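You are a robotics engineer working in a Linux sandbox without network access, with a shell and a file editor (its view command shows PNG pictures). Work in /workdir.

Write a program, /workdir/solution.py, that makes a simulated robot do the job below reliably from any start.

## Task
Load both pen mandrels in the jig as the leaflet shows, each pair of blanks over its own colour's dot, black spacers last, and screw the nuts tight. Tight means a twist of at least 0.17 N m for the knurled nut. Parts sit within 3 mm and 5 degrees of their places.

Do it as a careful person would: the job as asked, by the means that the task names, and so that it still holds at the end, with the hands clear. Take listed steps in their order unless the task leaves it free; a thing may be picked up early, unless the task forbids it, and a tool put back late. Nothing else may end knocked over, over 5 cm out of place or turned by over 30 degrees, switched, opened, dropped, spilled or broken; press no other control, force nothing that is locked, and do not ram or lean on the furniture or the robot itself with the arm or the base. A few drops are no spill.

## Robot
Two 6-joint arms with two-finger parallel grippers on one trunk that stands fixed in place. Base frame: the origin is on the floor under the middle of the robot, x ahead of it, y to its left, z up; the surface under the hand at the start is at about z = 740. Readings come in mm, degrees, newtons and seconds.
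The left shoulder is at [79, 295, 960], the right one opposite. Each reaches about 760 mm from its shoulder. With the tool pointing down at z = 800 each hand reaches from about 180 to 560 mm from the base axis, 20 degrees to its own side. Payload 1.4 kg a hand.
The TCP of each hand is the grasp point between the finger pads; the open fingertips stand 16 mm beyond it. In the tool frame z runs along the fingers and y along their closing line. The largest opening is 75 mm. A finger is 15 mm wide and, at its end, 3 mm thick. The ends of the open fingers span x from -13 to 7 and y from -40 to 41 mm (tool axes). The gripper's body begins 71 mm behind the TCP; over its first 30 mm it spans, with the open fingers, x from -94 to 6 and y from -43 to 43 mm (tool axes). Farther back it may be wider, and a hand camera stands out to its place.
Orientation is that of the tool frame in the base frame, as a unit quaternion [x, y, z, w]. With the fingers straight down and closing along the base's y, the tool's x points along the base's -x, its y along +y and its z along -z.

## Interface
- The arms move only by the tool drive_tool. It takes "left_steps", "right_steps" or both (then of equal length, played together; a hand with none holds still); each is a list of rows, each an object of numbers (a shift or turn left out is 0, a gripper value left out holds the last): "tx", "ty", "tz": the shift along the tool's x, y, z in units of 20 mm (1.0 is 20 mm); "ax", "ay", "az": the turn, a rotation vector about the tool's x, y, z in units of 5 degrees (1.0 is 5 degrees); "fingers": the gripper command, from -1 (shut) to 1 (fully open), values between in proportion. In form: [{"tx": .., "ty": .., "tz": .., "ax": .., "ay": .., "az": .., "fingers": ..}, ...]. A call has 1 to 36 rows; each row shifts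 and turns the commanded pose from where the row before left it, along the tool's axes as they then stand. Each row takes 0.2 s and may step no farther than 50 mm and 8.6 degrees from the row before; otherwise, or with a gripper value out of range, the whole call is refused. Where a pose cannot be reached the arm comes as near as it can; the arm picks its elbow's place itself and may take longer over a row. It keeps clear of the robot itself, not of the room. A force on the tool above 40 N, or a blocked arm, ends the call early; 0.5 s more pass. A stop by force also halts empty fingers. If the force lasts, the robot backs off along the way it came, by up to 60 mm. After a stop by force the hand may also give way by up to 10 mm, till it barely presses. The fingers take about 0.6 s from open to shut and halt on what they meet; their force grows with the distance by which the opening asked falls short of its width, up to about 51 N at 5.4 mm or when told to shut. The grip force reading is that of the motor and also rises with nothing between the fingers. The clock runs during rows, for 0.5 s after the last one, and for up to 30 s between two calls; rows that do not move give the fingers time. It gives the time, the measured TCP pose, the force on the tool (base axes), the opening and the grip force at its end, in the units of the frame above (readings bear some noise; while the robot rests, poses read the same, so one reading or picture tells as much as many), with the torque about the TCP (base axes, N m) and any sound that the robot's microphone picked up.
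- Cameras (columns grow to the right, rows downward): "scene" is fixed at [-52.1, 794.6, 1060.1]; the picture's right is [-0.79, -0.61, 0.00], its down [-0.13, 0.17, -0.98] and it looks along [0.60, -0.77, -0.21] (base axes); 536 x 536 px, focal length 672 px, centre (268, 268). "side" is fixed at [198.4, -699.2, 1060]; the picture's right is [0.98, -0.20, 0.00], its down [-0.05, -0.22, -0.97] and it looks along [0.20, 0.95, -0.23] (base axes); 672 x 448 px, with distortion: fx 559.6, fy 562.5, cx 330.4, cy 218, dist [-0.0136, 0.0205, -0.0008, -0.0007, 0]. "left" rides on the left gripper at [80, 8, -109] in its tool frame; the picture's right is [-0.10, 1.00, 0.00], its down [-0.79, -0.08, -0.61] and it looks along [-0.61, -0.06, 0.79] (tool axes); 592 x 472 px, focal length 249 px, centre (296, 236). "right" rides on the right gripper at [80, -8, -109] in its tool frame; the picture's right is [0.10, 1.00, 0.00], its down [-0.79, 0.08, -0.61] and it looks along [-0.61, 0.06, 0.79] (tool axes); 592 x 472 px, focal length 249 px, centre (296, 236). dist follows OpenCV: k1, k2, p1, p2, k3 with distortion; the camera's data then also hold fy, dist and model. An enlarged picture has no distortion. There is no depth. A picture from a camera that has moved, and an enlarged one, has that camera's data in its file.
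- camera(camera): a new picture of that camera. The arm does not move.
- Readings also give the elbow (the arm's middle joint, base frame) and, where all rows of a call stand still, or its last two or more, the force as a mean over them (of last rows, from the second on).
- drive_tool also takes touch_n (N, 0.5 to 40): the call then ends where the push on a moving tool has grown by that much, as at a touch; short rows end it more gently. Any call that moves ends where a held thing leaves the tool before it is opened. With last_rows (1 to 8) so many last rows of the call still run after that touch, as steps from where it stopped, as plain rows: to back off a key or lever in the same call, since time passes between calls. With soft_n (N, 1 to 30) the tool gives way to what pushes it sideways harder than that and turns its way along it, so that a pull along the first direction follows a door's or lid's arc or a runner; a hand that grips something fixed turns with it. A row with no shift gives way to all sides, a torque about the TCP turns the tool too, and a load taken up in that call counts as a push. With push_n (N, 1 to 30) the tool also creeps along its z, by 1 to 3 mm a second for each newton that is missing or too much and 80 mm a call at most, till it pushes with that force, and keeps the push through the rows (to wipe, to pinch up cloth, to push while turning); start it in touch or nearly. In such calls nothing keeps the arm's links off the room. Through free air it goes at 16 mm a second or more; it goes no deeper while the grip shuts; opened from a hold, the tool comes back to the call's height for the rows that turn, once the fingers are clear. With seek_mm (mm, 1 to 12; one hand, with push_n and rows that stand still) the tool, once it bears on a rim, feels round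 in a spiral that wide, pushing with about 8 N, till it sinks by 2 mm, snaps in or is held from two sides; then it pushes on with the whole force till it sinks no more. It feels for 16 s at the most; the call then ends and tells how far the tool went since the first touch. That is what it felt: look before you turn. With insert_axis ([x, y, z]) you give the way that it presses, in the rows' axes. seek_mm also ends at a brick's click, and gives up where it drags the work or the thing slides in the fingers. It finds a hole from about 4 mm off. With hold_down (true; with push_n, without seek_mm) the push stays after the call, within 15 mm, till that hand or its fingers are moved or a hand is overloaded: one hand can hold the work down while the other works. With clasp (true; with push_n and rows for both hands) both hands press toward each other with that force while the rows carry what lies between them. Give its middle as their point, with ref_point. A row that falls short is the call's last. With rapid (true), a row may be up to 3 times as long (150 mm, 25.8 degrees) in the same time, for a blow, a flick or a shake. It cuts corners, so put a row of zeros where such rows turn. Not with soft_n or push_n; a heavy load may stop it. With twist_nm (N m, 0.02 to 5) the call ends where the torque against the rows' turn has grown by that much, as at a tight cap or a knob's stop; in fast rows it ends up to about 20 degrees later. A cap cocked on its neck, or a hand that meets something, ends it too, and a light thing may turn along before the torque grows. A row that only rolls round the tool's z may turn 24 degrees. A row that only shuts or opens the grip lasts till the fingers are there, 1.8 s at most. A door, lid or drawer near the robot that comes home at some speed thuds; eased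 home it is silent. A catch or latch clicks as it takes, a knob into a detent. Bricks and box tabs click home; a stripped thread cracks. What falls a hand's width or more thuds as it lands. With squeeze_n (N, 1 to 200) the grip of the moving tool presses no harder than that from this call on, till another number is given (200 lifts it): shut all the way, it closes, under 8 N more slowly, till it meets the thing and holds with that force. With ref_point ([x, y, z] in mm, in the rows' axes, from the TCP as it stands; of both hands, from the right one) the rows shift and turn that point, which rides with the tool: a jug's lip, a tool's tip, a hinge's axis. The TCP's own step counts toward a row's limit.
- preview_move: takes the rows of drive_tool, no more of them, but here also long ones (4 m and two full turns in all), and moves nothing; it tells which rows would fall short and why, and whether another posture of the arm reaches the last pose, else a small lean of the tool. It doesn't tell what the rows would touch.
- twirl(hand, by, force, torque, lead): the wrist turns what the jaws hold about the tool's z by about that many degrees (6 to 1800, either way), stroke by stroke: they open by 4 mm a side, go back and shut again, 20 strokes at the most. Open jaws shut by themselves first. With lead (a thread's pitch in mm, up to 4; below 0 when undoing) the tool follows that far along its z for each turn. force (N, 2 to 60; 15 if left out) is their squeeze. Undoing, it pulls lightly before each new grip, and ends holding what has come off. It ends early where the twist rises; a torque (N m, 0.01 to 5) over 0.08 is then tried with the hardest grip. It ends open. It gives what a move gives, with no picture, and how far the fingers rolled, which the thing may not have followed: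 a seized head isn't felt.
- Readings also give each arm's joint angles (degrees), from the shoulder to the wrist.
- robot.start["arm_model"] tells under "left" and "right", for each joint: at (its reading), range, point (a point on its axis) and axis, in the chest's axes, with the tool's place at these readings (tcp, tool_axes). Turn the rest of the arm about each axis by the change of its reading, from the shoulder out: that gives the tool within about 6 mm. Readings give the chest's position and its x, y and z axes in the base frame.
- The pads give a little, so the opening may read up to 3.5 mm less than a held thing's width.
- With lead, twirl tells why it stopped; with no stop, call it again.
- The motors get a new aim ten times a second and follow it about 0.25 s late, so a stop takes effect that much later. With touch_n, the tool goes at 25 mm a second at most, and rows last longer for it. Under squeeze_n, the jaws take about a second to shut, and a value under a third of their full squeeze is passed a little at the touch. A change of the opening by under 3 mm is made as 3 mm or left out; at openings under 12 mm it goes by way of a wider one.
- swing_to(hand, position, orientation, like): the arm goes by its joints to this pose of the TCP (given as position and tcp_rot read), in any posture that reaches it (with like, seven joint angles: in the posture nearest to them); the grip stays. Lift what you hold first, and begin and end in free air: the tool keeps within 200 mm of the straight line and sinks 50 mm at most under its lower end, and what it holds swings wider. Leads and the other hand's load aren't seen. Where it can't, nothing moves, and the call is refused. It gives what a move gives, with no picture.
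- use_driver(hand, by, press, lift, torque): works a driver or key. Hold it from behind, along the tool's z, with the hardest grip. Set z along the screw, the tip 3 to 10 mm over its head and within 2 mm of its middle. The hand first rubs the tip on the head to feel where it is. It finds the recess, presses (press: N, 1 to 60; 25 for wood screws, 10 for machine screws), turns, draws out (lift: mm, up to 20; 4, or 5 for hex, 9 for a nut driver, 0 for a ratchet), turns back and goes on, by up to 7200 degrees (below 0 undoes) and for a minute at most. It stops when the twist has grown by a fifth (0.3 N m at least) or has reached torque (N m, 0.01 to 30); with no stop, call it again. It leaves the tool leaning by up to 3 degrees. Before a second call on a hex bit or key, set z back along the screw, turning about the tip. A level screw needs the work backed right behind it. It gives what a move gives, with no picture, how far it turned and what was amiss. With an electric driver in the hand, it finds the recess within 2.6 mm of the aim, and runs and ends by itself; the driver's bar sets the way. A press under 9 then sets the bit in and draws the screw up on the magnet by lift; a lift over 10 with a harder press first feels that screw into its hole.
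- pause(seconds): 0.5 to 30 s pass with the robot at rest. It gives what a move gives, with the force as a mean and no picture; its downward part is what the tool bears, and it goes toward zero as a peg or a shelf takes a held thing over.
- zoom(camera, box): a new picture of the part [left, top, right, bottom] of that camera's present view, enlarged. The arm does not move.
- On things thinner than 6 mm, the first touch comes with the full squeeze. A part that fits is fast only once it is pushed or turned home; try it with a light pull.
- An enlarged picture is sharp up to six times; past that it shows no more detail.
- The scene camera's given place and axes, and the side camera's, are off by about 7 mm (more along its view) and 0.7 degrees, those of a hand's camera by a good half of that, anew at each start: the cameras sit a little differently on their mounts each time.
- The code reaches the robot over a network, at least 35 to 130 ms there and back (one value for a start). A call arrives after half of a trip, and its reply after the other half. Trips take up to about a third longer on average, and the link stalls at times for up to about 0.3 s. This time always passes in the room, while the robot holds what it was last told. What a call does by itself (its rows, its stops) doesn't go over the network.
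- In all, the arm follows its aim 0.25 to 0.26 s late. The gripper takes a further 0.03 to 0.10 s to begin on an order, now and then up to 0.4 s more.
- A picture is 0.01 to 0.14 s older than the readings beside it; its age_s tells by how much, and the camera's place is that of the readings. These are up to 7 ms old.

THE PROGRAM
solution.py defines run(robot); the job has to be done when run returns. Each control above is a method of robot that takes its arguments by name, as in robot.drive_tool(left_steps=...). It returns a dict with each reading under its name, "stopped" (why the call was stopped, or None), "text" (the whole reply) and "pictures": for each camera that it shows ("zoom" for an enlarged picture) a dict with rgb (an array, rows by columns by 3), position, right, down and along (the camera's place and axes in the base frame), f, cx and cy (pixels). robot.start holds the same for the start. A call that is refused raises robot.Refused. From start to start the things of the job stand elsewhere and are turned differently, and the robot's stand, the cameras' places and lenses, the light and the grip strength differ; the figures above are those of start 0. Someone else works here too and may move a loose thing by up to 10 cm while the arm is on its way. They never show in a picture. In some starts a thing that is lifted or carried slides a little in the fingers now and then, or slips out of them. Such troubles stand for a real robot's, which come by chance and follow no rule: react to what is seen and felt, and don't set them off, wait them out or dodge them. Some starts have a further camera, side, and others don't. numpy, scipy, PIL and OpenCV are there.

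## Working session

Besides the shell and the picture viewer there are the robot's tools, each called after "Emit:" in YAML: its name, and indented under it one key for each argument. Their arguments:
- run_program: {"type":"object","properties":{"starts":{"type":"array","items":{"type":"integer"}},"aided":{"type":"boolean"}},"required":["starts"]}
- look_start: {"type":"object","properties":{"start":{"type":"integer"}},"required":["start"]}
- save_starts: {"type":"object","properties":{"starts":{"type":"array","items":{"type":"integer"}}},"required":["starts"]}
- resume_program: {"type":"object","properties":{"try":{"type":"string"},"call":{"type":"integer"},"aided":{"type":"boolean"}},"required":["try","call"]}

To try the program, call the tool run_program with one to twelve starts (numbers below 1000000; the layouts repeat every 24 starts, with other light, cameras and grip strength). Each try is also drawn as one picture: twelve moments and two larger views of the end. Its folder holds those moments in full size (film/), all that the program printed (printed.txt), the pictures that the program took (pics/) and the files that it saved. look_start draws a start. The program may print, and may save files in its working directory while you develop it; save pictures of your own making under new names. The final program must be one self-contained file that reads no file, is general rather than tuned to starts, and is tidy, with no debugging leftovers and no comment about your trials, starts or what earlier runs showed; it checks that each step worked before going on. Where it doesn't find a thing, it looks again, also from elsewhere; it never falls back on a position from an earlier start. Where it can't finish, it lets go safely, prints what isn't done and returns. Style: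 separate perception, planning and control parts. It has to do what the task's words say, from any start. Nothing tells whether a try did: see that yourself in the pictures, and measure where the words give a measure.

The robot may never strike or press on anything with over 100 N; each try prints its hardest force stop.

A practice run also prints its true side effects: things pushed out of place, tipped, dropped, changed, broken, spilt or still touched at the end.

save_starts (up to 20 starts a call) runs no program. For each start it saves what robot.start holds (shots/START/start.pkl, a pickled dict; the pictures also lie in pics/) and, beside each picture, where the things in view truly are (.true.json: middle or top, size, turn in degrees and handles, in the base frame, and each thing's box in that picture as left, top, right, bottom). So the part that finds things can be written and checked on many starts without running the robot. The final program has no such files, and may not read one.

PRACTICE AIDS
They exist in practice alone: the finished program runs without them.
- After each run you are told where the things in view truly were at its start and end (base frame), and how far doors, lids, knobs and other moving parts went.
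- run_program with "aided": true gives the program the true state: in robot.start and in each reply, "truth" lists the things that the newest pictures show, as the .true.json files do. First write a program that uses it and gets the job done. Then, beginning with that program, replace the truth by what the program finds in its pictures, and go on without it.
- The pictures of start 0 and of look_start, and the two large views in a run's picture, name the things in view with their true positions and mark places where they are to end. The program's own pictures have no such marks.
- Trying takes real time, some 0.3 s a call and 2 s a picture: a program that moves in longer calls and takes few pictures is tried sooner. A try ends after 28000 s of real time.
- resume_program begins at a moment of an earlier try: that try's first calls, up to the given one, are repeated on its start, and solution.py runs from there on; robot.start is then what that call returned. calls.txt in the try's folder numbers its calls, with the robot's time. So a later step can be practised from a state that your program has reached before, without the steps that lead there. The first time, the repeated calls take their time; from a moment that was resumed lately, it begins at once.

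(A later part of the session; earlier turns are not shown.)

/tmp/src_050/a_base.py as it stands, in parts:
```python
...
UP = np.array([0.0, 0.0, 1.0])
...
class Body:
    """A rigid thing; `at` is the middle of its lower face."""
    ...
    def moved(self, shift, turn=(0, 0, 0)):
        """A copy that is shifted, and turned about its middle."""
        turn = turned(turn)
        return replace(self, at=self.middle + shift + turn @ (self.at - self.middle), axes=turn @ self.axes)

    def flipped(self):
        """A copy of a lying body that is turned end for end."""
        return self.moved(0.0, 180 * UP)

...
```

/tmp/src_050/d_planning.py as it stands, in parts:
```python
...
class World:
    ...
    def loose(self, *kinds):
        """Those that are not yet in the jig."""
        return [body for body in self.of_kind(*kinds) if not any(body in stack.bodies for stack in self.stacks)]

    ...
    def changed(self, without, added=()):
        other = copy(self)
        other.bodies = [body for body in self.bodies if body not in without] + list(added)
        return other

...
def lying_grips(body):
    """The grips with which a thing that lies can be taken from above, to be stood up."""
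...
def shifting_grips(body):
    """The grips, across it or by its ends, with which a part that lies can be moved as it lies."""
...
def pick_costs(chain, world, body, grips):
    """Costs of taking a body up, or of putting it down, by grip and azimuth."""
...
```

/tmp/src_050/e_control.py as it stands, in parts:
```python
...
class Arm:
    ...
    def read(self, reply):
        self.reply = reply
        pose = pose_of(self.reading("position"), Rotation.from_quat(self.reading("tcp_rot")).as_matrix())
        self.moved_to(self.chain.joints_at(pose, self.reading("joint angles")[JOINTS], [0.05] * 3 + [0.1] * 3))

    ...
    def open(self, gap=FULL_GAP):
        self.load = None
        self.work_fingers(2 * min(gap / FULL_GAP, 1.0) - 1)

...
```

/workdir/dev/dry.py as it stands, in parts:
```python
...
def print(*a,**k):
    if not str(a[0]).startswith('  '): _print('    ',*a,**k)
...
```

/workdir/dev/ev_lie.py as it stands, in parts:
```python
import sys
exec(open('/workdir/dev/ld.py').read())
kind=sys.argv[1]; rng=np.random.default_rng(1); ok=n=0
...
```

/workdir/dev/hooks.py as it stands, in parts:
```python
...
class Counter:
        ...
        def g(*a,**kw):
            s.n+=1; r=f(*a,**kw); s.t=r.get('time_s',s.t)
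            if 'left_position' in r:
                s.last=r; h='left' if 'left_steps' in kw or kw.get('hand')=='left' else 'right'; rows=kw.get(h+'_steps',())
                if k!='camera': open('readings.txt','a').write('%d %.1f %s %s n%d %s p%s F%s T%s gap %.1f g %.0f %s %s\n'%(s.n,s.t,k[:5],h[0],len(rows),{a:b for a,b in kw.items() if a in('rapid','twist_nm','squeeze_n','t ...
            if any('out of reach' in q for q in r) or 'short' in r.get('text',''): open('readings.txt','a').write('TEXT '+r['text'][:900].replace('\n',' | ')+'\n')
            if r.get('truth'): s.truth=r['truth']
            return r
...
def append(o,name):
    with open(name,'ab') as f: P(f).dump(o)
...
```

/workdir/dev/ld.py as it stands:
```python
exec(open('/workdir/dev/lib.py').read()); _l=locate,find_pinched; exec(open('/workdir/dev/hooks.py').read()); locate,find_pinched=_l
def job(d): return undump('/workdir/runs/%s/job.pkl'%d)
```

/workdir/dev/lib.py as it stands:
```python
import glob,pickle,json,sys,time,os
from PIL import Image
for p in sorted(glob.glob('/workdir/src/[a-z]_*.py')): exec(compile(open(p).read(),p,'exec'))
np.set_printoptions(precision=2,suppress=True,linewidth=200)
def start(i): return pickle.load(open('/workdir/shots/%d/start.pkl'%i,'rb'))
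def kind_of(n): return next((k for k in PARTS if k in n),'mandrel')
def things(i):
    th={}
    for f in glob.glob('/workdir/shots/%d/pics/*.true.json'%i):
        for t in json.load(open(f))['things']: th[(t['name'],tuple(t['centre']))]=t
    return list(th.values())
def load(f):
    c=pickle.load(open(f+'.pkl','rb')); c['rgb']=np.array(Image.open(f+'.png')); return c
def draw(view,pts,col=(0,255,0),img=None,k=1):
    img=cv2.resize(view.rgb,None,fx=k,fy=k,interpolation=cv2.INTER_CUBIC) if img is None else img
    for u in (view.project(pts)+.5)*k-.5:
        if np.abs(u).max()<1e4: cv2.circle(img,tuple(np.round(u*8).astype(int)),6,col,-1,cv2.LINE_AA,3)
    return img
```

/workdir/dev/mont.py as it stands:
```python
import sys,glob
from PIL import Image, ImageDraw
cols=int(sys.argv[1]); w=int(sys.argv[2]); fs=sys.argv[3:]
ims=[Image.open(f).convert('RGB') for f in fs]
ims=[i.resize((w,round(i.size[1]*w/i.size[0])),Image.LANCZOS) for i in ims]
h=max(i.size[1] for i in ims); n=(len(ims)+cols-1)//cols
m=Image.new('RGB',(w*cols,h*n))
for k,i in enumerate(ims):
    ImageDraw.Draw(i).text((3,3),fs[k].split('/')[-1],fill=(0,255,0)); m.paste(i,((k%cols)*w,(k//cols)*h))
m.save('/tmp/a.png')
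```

```bash
cd /workdir; for s in 83 82 86 87 89 91; do echo "== $s"; grep -B3 -A2 -E 'Trying|^   !' runs/052_start$s/detail.txt | cut -c1-180; done; for s in 81 82 84 85 86 87 88 89 90 91 92; do echo -n "$s: engages $(grep -c '   engage' runs/052_start$s/detail.txt) "; done
```

```text
== 83
  > steel [361. 216.] l tilt 45 lean 0.0 askew 0.0 az 330.0 330.0 cost 5.2 purple call 237 see 52 t 422
   pick [-1.91 -1.07 -0.15]
   load [0.6 0.3 0.1] [-0. -0. -0.] 0.67
   !1 deliver thread_part engage carry travel follow glide glide drive send call 253 see 55 gap [0.0, 27.2]
Setback: the left arm was stopped: stopped in row 24 (left hand): the held thing left the tool; the commanded pose is now the measured one.
   review 4 [('steel', array([386., 293., 746.]), True, 171, 0.75)] []
--
  > brass [ 236. -173.] l tilt 45 lean 0.0 askew 0.0 az 280.0 320.0 cost 5.0 yellow call 467 see 203 t 785
   pick [-1.46  0.65 -1.84]
   load [ 0.5 -0.  -0.1] [ 0.  -0.1 -0.1] 0.76
   !2 deliver thread_part engage carry travel follow glide glide drive send call 489 see 208 gap [0.0, 32.6]
Setback: the left arm was stopped: stopped in row 13 (left hand): the held thing left the tool; the commanded pose is now the measured one.
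   review 2 [('brass', array([ 348., -160.,  746.]), False, 0, 0.96)] []
--
   seated 0.63 [0.21 0.09 0.38] yaw -30
  > steel [387. 298.] l tilt 76 lean 0.0 askew 0 az 90.0 310.0 cost 10.2 [310.  40.] call 693 see 275 t 1130
   pick [ 0.36 -0.55 -6.06]
   !3 take take take call 757 see 279 gap [23.7, 27.5]
Setback: the fingers do not get round the steel.
  > steel [390. 298.] l tilt 68 lean 0.0 askew 15 az 90.0 290.0 cost 13.4 [310. -40.] call 760 see 279 t 1231
   pick [-4.26  2.29 -3.4 ]
   !4 take take take close_on call 769 see 281 gap [0.0, 27.5]
Setback: the fingers did not close on the steel as they should.
   review 4 [('steel', array([406., 297., 746.]), True, 3, 0.82)] []
   !5  call 809 see 395 gap [12.2, 27.5]
The job is not done: no hand can get at the next part.
The purple side still lacks: steel, spacer, nut.
== 82
  > yellow [387. 120.] l tilt 57 lean 0.0 askew 0.0 az 270.0 0.0 cost 8.7 yellow call 333 see 89 t 524
   pick [-0.98  0.39  1.87]
   load [ 0.  -0.6  0.2] [-0.8 -0.8  0.1] 0.94
   !1 deliver thread_part engage carry travel follow glide glide drive send call 358 see 94 gap [0.0, 75.1]
Setback: the left arm was stopped: stopped in row 5 (left hand): the held thing left the tool; the commanded pose is now the measured one.
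   review 2 [('yellow', array([396., 114., 765.]), False, 63, 0.97)] []
--
   seated 0.96 [-0.64 -0.34  0.43] yaw -2
  > steel [ 408. -118.] l tilt 45 lean 0.0 askew 0.0 az 310.0 340.0 cost 5.1 purple call 552 see 164 t 867
   pick [-1.3   1.16  0.09]
   !2 take take take lift straight glide glide drive send call 562 see 166 gap [0.0, 30.3]
Setback: the left arm was stopped: stopped in row 7 (left hand): the held thing left the tool; the commanded pose is now the measured one.
   review 2 [('steel', array([ 410., -120.,  746.]), False, 0, 0.88)] []
== 86
  > brass [665.  59.] l tilt 45 lean 10 askew 0.0 az 290.0 310.0 cost 18.8 [ 390. -100.] call 86 see 0 t 213
   !1 take take take come_from_above settle reach call 93 see 1 gap [28.5, 75.1]
Setback: the left arm can't reach its goal.
  > brass [665.  59.] l tilt 45 lean 10 askew 0.0 az 290.0 310.0 cost 21.8 [ 390. -100.] call 96 see 1 t 247
   !2 take take take come_from_above above reach call 104 see 3 gap [28.5, 75.1]
Setback: the left arm can't reach its goal.
   review 2 [('brass', array([668.,  56., 746.]), False, 0, 0.88)] []
--
   load [-0.3  0.   0. ] [ 0.  0. -0.] 0.62
  > brass [668.  56.] l tilt 45 lean 20 askew 0.0 az 290.0 310.0 cost 23.4 [370. -80.] call 145 see 20 t 340
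   pick [-3.02 -1.24 -1.97]
   !3 take take take close_on call 162 see 22 gap [0.0, 25.2]
Setback: the fingers did not close on the brass as they should.
   review 2 [('brass', array([671.,  68., 746.]), False, 0, 0.9)] []
== 87
   load [-0.3  0.1  0.1] [-0.1  0.   0.9] 0.69
   load [ 0.1 -0.1 -0.1] [ 0.1  0.  -0.2] 0.70
   load [ 0.7 -0.5 -0.2] [-0.  -0.2 -1.3] 0.72
Trying again: the socket is not seen where it should be.
   load [0.  0.1 0. ] [ 0.  -0.1  0. ] 0.70
   load [ 0.1 -0.1 -0. ] [ 0.   0.  -0.2] 0.76
--
   load [ 1.4 -0.5 -0.1] [-0.2 -0.1  1.1] 0.71
   stand [ 2.3 -0.5  0.2]
  > steel [ 543. -279.] r tilt 45 lean 0.0 askew 0.0 az 0.0 30.0 cost 4.9 yellow call 229 see 59 t 407
   !1 take take take come_from_above look call 236 see 60 gap [20.4, 24.9]
Setback: the steel is not seen where it should be.
   review 2 [('steel', array([ 509., -233.,  746.]), False, 0, 0.79)] []
  > steel [ 509. -233.] r tilt 45 lean 0.0 askew 0.0 az 340.0 30.0 cost 5.2 yellow call 250 see 85 t 449
   pick [-0.66 -0.66  0.72]
   load [-0.2  0.4 -0.6] [0.  0.  0.1] 0.62
   !2 deliver thread_part engage carry travel follow glide glide drive send call 267 see 89 gap [20.4, 0.8]
Setback: the right arm was stopped: stopped in row 12 (right hand): the held thing left the tool; the commanded pose is now the measured one.
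   review 2 [('steel', array([ 521., -174.,  746.]), False, 0, 0.78)] []
--
  > nut [ 283. -122.] l tilt 45 lean 0.0 askew 0.0 az 300.0 20.0 cost 5.1 purple call 717 see 247 t 1213
   pick [ 0.23 -0.21  0.85]
   load [-0.6  0.3 -0. ] [-0.  -0.   0.1] 0.65
   !3 deliver start_nut engage carry travel follow glide glide drive send call 738 see 251 gap [0.0, 28.6]
Setback: the left arm was stopped: stopped in row 15 (left hand): the held thing left the tool; the commanded pose is now the measured one.
   review 2 [('nut', array([334., -93., 752.]), True, 96, 0.82)] []
--
   review 2 [('nut', array([288.,  32., 746.]), False, 0, 0.84)] []
  > nut [288.  32.] r tilt 45 lean 0.0 askew 0.0 az 60.0 90.0 cost 4.9 yellow call 1052 see 327 t 1937
   pick [0.55 0.27 0.5 ]
   !4 take take take lift straight glide glide drive send call 1068 see 330 gap [36.4, 0.0]
Setback: the right arm was stopped: stopped in row 7 (right hand): the held thing left the tool; the commanded pose is now the measured one.
   review 2 [('nut', array([293.,  34., 746.]), False, 0, 0.82)] []
== 89
  > nut [ 291. -155.] l tilt 45 lean 0.0 askew 0.0 az 300.0 30.0 cost 4.8 purple call 652 see 186 t 1053
   pick [ 0.11  2.41 -1.09]
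   load [-0.1 -0.1 -0.5] [-0.1 -0.  -0.1] 0.71
   !1 deliver start_nut engage carry travel follow glide glide drive send call 669 see 189 gap [0.0, 28.9]
Setback: the left arm was stopped: stopped in row 9 (left hand): the held thing left the tool; the commanded pose is now the measured one.
   review 2 [('nut', array([ 307., -127.,  746.]), False, 0, 0.84)] []
== 91
   seated 0.69 [1.1  0.31 0.16] yaw -41
  > yellow [543. 171.] l tilt 15 lean 0 askew 0 az 0.0 0.0 cost 3.8 [350.  80.] call 418 see 111 t 703
   pick [-0.5  -0.29 -0.7 ]
   !1 take take take lift straight glide glide drive send call 433 see 114 gap [0.0, 28.1]
Setback: the left arm was stopped: stopped in row 8 (left hand): the held thing left the tool; the commanded pose is now the measured one.
   review 2 [('yellow', array([544., 176., 765.]), False, 27, 0.97)] []
81: engages 14 82: engages 14 84: engages 15 85: engages 16 86: engages 16 87: engages 16 88: engages 16 89: engages 16 90: engages 16 91: engages 14 92: engages 14 
```

```bash
cd /workdir; python3 dev/mont.py 3 500 runs/052_start83/see_27[6-9].jpg runs/052_start83/see_28[01].jpg; dev/rd 052_start83 693 772 | cut -c1-130 | awk 'NR<22 || NR>52'
```

```text
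694 1131.9 swing r n0  p[406.1 -89.9 963.7] F[2. 1. 1.] T[ 0.    0.05 -0.04] gap 27.5 g 0  
695 1138.5 drive r n30  p[ 198.1 -547.6 1054.6] F[ 1.  0. -1.] T[-0.03 -0.04  0.07] gap 27.5 g 0  
696 1140.2 drive l n2  p[ 202.5  546.2 1056.8] F[ 1.  1. -0.] T[0.03 0.   0.04] gap 24.0 g 0  
697 1140.9 swing l n0  p[ 202.5  546.2 1056.8] F[ 2.  1. -0.] T[0.03 0.01 0.07] gap 24.0 g 0  
698 1148.8 drive l n36  p[396.6 281.5 833.3] F[ 1. -0.  1.] T[-0.03  0.03  0.03] gap 24.0 g 0  
699 1151.0 drive l n8  p[382.6 285.4 788.7] F[ 1. -0.  1.] T[-0.04  0.05  0.01] gap 24.0 g 0  
701 1152.7 drive l n4 R p[390.1 284.3 795.4] F[0. 0. 0.] T[0.04 0.   0.  ] gap 24.0 g 0  
702 1154.0 drive l n4 R p[385.  285.7 790.9] F[-1.  0.  0.] T[ 0.01  0.02 -0.02] gap 24.0 g 0  
703 1155.4 drive l n4 R p[386.8 283.8 791.2] F[-1. -1. -1.] T[-0.03  0.03  0.01] gap 24.0 g 0  
704 1157.4 drive l n7  p[386.7 283.3 767.9] F[0. 0. 3.] T[-0.01  0.03  0.  ] gap 23.7 g 0  
706 1158.9 drive l n4 R p[387.4 283.3 768.4] F[ 1. -1.  1.] T[-0.02  0.03 -0.03] gap 23.7 g 0  
707 1160.3 drive l n4 R p[388.9 283.5 768.2] F[-1. -0.  1.] T[-0.05 -0.1  -0.01] gap 23.7 g 0  
708 1161.6 drive l n4 R p[388.9 283.9 768.1] F[-0. -0. -0.] T[-0.02 -0.07 -0.09] gap 23.7 g 0  
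709 1163.0 drive l n4 R p[388.9 284.2 768.5] F[-2.  0.  0.] T[ 0.02 -0.04 -0.02] gap 23.7 g 0  
710 1164.4 drive l n4 R p[388.9 284.2 768.6] F[-2.  0.  0.] T[ 0.   -0.08 -0.01] gap 23.7 g 0  
711 1165.7 drive l n4 R p[389.  284.3 768.5] F[-1. -1.  0.] T[ 0.03 -0.11 -0.03] gap 23.7 g 0  
712 1167.1 drive l n4 R p[388.9 284.7 768.5] F[-0. -0.  0.] T[ 0.01 -0.06 -0.02] gap 23.7 g 0  
713 1168.5 drive l n4 R p[388.9 284.7 768.5] F[-1. -2.  1.] T[ 0.02 -0.12 -0.03] gap 23.7 g 0  
714 1169.8 drive l n4 R p[388.8 284.7 768.5] F[-1. -0.  1.] T[ 0.02 -0.06 -0.03] gap 23.7 g 0  
715 1171.2 drive l n4 R p[388.8 284.6 768.5] F[-1. -0.  0.] T[ 0.03 -0.07 -0.03] gap 23.7 g 0  
716 1172.5 drive l n4 R p[388.8 284.7 768.5] F[-0. -2.  0.] T[ 0.04 -0.05 -0.06] gap 23.7 g 0  
750 1216.7 drive l n4 R p[387.9 285.2 768.5] F[-1. -0.  1.] T[ 0.01 -0.12 -0.07] gap 23.7 g 0  
751 1218.1 drive l n4 R p[387.7 285.2 768.6] F[-2.  0. -0.] T[ 0.04 -0.09 -0.03] gap 23.7 g 0  
752 1219.5 drive l n4 R p[387.8 285.  768.6] F[-1. -2.  1.] T[ 0.02 -0.1  -0.08] gap 23.7 g 0  
753 1220.8 drive l n4 R p[387.9 285.1 768.7] F[-1. -1.  2.] T[-0.01 -0.08 -0.07] gap 23.7 g 0  
754 1222.2 drive l n4 R p[387.7 285.3 768.6] F[-2. -1.  0.] T[ 0.01 -0.17 -0.03] gap 23.7 g 0  
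755 1223.5 drive l n4 R p[387.8 285.  768.8] F[0. 0. 0.] T[-0.04 -0.08 -0.03] gap 23.7 g 0  
756 1225.5 drive l n7  p[387.1 285.3 768. ] F[-4. -0.  7.] T[-0.22 -0.18 -0.05] gap 23.7 g 0  
757 1227.5 drive l n7  p[387.2 285.4 768. ] F[-4. -1.  7.] T[-0.22 -0.22 -0.03] gap 23.7 g 0  
759 1228.9 drive l n2  p[378.1 287.9 764.7] F[-3.  0.  4.] T[-0.09 -0.21 -0.07] gap 35.5 g 0  
760 1231.3 drive l n9  p[382.1 287.6 815.8] F[ 0.  0. -2.] T[-0.01  0.    0.04] gap 35.8 g 0  
761 1234.0 drive l n2  p[382.3 287.6 816.1] F[-0.  1. -2.] T[ 0.01 -0.04  0.02] gap 24.0 g 0  
762 1234.7 swing l n0  p[382.4 287.6 816.1] F[-0.  0. -1.] T[ 0.03 -0.03  0.01] gap 24.0 g 0  
763 1238.7 drive l n17  p[384.5 282.1 792.2] F[-1.  0.  1.] T[-0.08  0.05 -0.06] gap 24.0 g 0  
765 1241.0 drive l n7  p[387.7 280.9 767.6] F[-2.  1.  2.] T[0.   0.04 0.  ] gap 24.0 g 0  
767 1243.1 drive l n7  p[386.9 281.4 765.7] F[-2.  0.  4.] T[-0.05  0.05 -0.08] gap 23.7 g 0  
768 1245.1 drive l n7  p[386.9 281.4 765.6] F[-5. -1.  6.] T[-0.12 -0.02 -0.11] gap 23.7 g 0  
769 1247.2 drive l n2 {'squeeze_n': 22} p[395.8 280.  769.3] F[-1. -1.  4.] T[-0.02  0.   -0.03] gap 0.0 g 0  
771 1248.6 drive l n2  p[396.2 280.  768.9] F[0. 0. 1.] T[ 0.02 -0.04 -0.01] gap 12.2 g 0  
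772 1251.0 drive l n9  p[400.1 279.8 820.3] F[-0.  0. -2.] T[ 0.07 -0.05  0.02] gap 12.2 g 0  
```

View /tmp/a.png

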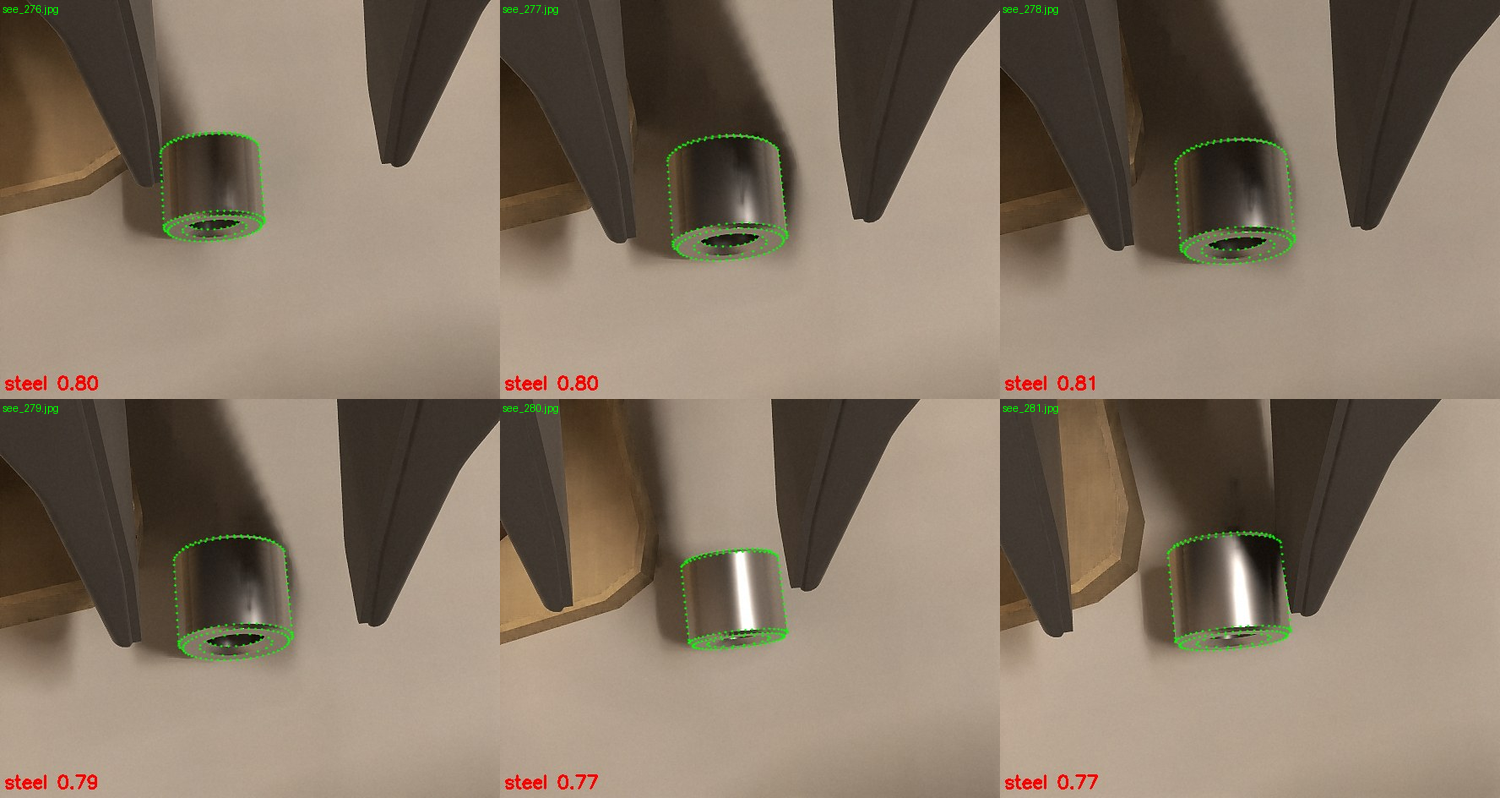

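```bash
cd /workdir; cat > /tmp/n8.py <<'E'
exec(open('/workdir/dev/ld.py').read())
J=job('052_start83'); W=J.world
print([(b.kind,b.at.round(1),round(b.yaw,1)) for b in W.fixtures]); print([ (c[0][:2,3].round(),round(float(c[2]))) for c in W.clutter if c[0][1,3]>0])
b=W.loose('steel')[0]; print(b.middle,b.yaw,b.axes[:,2]); W.mishaps=[]
first=Body('steel',b.at,b.axes).moved(np.array([387,298,746.5])-b.middle,(171-b.yaw)*UP)
for name,body in (('first',first),('end',b)):
  W2=W.changed([b],[body])
  for flip in (0,1):
    x=body.flipped() if flip else body; W3=W2.changed([body],[x])
    for gn,grips in (('lying',lying_grips(x)),('shift',shifting_grips(x))):
        a=J.arms[0]; out=[]
        for B in (6.,0.):
            BRUSH=B; c=pick_costs(a.chain,W3,x,grips).min(1); k=c.argmin(); g=grips[k]
            out.append('%.1f (tilt %d askew %d spin %d z%d) n%d'%(c[k],g.tilt,g.askew,g.spin,g.pinch[2],np.isfinite(c).sum()))
        print(name,flip,gn,*out)
E
python3 /tmp/n8.py; cat dev/ev_why.py | head -30; cat dev/ev_lie.py | head -40
```

```text
[('jig', array([442.8,   4. , 740.1]), np.float64(0.6)), ('rack', array([470.3, 253.7, 740. ]), np.float64(-179.4))]
[(array([346., 452.]), 93), (array([334., 468.]), 90), (array([358., 436.]), 90), (array([366., 420.]), 87), (array([322., 496.]), 74), (array([358., 392.]), 72), (array([302., 652.]), 45), (array([354., 528.]), 44), (array([298., 632.]), 40)]
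[405.81 296.53 746.5 ] 2.660873326728939 [-0.05  1.    0.  ]
first 0 lying 4.6 (tilt 68 askew 0 spin 0 z13) n5 inf (tilt 60 askew 0 spin 0 z13) n0
first 0 shift 5.4 (tilt 78 askew 0 spin 0 z12) n3 inf (tilt 90 askew 25 spin 90 z12) n0
first 1 lying inf (tilt 60 askew 0 spin 0 z13) n0 inf (tilt 60 askew 0 spin 0 z13) n0
first 1 shift 5.4 (tilt 102 askew 0 spin 180 z12) n3 inf (tilt 90 askew 25 spin 90 z12) n0
end 0 lying inf (tilt 60 askew 0 spin 0 z13) n0 inf (tilt 60 askew 0 spin 0 z13) n0
end 0 shift inf (tilt 90 askew 25 spin 90 z12) n0 inf (tilt 90 askew 25 spin 90 z12) n0
end 1 lying inf (tilt 60 askew 0 spin 0 z13) n0 inf (tilt 60 askew 0 spin 0 z13) n0
end 1 shift inf (tilt 90 askew 25 spin 90 z12) n0 inf (tilt 90 askew 25 spin 90 z12) n0
exec(open('/workdir/dev/ev_plan.py').read().split("if __name__")[0])
def why(arms,W,p,tilts=(4,12,20,27,34,41,48)):
    for a in arms:
        rows=[]
        for t in tilts:
            g=Grip(t,38,(0,0,7)) if p.kind in BLANKS else Grip(t,9,(1.5,0,12)); az=np.arange(-120,121,10.); P=pose_of(p.at,np.eye(3))@g.tool(az); sol=W.solids([p]); H=hover_height(p,g)
            j,ok=a.chain.solve(P); j2,ok2=a.chain.solve(shifted(P,H*UP)); c=np.minimum(clearance(a.chain,j,sol,width_of(p)+12,table=False),clearance(a.chain,j2,sol,width_of(p)+12,table=False)); h=hidden_share(a.chain,shifted(P,H*UP)[None],p,sol)[0]
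            rows.append(''.join('.' if not(o and o2) else 'C' if x<-3 else 'c' if x<3 else 'H' if y>.3 else '#' for o,o2,x,y in zip(ok,ok2,c,h)))
        if set(''.join(rows))!={'.'}: print('  ',a.side[0],*rows)
if __name__=='__main__':
  for st,xy in ((9,(561,21)),(10,(631,54)),(14,(634,128)),(14,(661,186)),(16,(539,208)),(16,(632,152)),(21,(530,45))):
    W=world_of(st); W.clutter=[]; R=Fake(start(st)); arms=[Arm(R,h,W) for h in ('left','right')]; p=min(W.bodies,key=lambda b:level_distance(b.at,np.r_[xy,0])); print(st,p.kind,p.at[:2],round(wrap(p.yaw,90)))
    why(arms,W.changed(W.loose(*PARTS)),p); print('   later'); why(arms,shut_in(arms,W)[1],p)
import sys
exec(open('/workdir/dev/ld.py').read())
kind=sys.argv[1]; rng=np.random.default_rng(1); ok=n=0
for d in sys.argv[2:]:
    J=job(d); W=J.world; W.mishaps=[]
    if kind=='mandrel':
        for s in W.stacks: s.bodies=s.bodies[:0]
        W.bodies=[b for b in W.bodies if b.at[2]<760 and b.kind!='mandrel' or b is W.of_kind('mandrel')[0]]
    out=[]
    for t in range(400):
        b=resting_poses(kind)[0]; b=replace(b,feature=None,pivot=None)
        spot=W.spots[rng.integers(len(W.spots))]+np.r_[rng.normal(size=2)*25,0]
        b=b.moved(0.,rng.uniform(0,360)*UP); b=b.moved((spot-b.at)*[1,1,0]+TABLE*UP)
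        pts=b.point(np.outer(np.linspace(0,b.height,12),UP))
        if distances(pts,W.solids()).min()<(12 if kind=='mandrel' else PARTS[kind][0]+2) or b.at[0]<200: continue
        W2=W.changed([],[b]); t0=time.time()
        if kind=='mandrel': T=raising(J.arms,W2,b)
        else:
            b2=handier(J.arms,W,b); W2=W.changed([],[b2]); T=bring_out(J.arms,W2,[b2],W2.stacks[:1]); b=b2
        n+=1; ok+=T is not None
        out.append('%s:%d:%s'%(b.middle[:2].round().astype(int),bearing(b.axes[:,2]),T and ('%s%d/%.0f'%(T.arm.side[0],T.grip.tilt,T.cost)+('L' if T.goal is not None and T.goal.lying else '') if T.body is b else 'other')))
        if len(out)>=8: break
    print(d,' '.join(out).replace('[ ','['))
print(ok,'of',n)
```

```bash
cd /workdir; wc -l src/*; ls dev; cat dev/build.py; cat dev/dryall.sh
```

```text
   220 src/a_base.py
   839 src/b_perception.py
   214 src/c_calibration.py
   758 src/d_planning.py
   278 src/e_control.py
   184 src/f_survey.py
   534 src/g_skills.py
   148 src/h_job.py
  3175 total
base.py
build.py
det.sh
dry.py
dryall.sh
ds.py
ev_blank.py
ev_cases.py
ev_collar.py
ev_det.py
ev_floor.py
ev_fric.py
ev_hand.py
ev_held.py
ev_held2.py
ev_lean.py
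ev_lie.py
ev_loc.py
ev_map.py
ev_moved.py
ev_part.py
ev_patch.py
ev_perch.py
ev_plan.py
ev_play.py
ev_pp.py
ev_re.py
ev_rods.py
ev_route.py
ev_see.py
ev_shape.py
ev_stray.py
ev_survey.py
ev_tap.py
ev_tip.py
ev_tip2.py
ev_why.py
hooks.py
kin.py
last.sh
ld.py
lib.py
mont.py
per.py
pnp.pkl
rd
routes.pkl
sh_survey.py
sub.py
x_b1.py
x_b2.py
x_cont.py
x_drop.py
x_full.py
x_hand.py
x_inject.py
x_k1.py
x_l1.py
x_m1.py
x_m2.py
x_n1.py
x_nut.py
x_play.py
x_pulse.py
x_settle.py
x_short.py
x_survey.py
x_sync.py
import sys,glob
parts=sorted(glob.glob('/workdir/src/[a-z]_*.py'))
s='\n'.join(open(p).read().rstrip('\n')+'\n' for p in parts)
for extra in sys.argv[1:]:
    s+='\n\n'+open('/workdir/dev/%s.py'%extra).read()
open('/workdir/solution.py','w').write(s)
compile(s,'solution.py','exec'); print(len(s.splitlines()),'lines')
#!/bin/bash
cd /workdir; (timeout 570 python3 dev/dry.py 0 1 2 3 4 5 6 7 8 9 10 11 > /tmp/d1.txt 2>&1 & timeout 570 python3 dev/dry.py 12 13 14 15 16 17 18 19 20 21 22 23 > /tmp/d2.txt 2>&1; wait); cat /tmp/d1.txt /tmp/d2.txt | sed 's/\[8, 8\] \[True, True\]/ok/' | cut -c1-250 | awk '/ ok /{printf "%s(%s) ",$1,$6;next}{print}'
```

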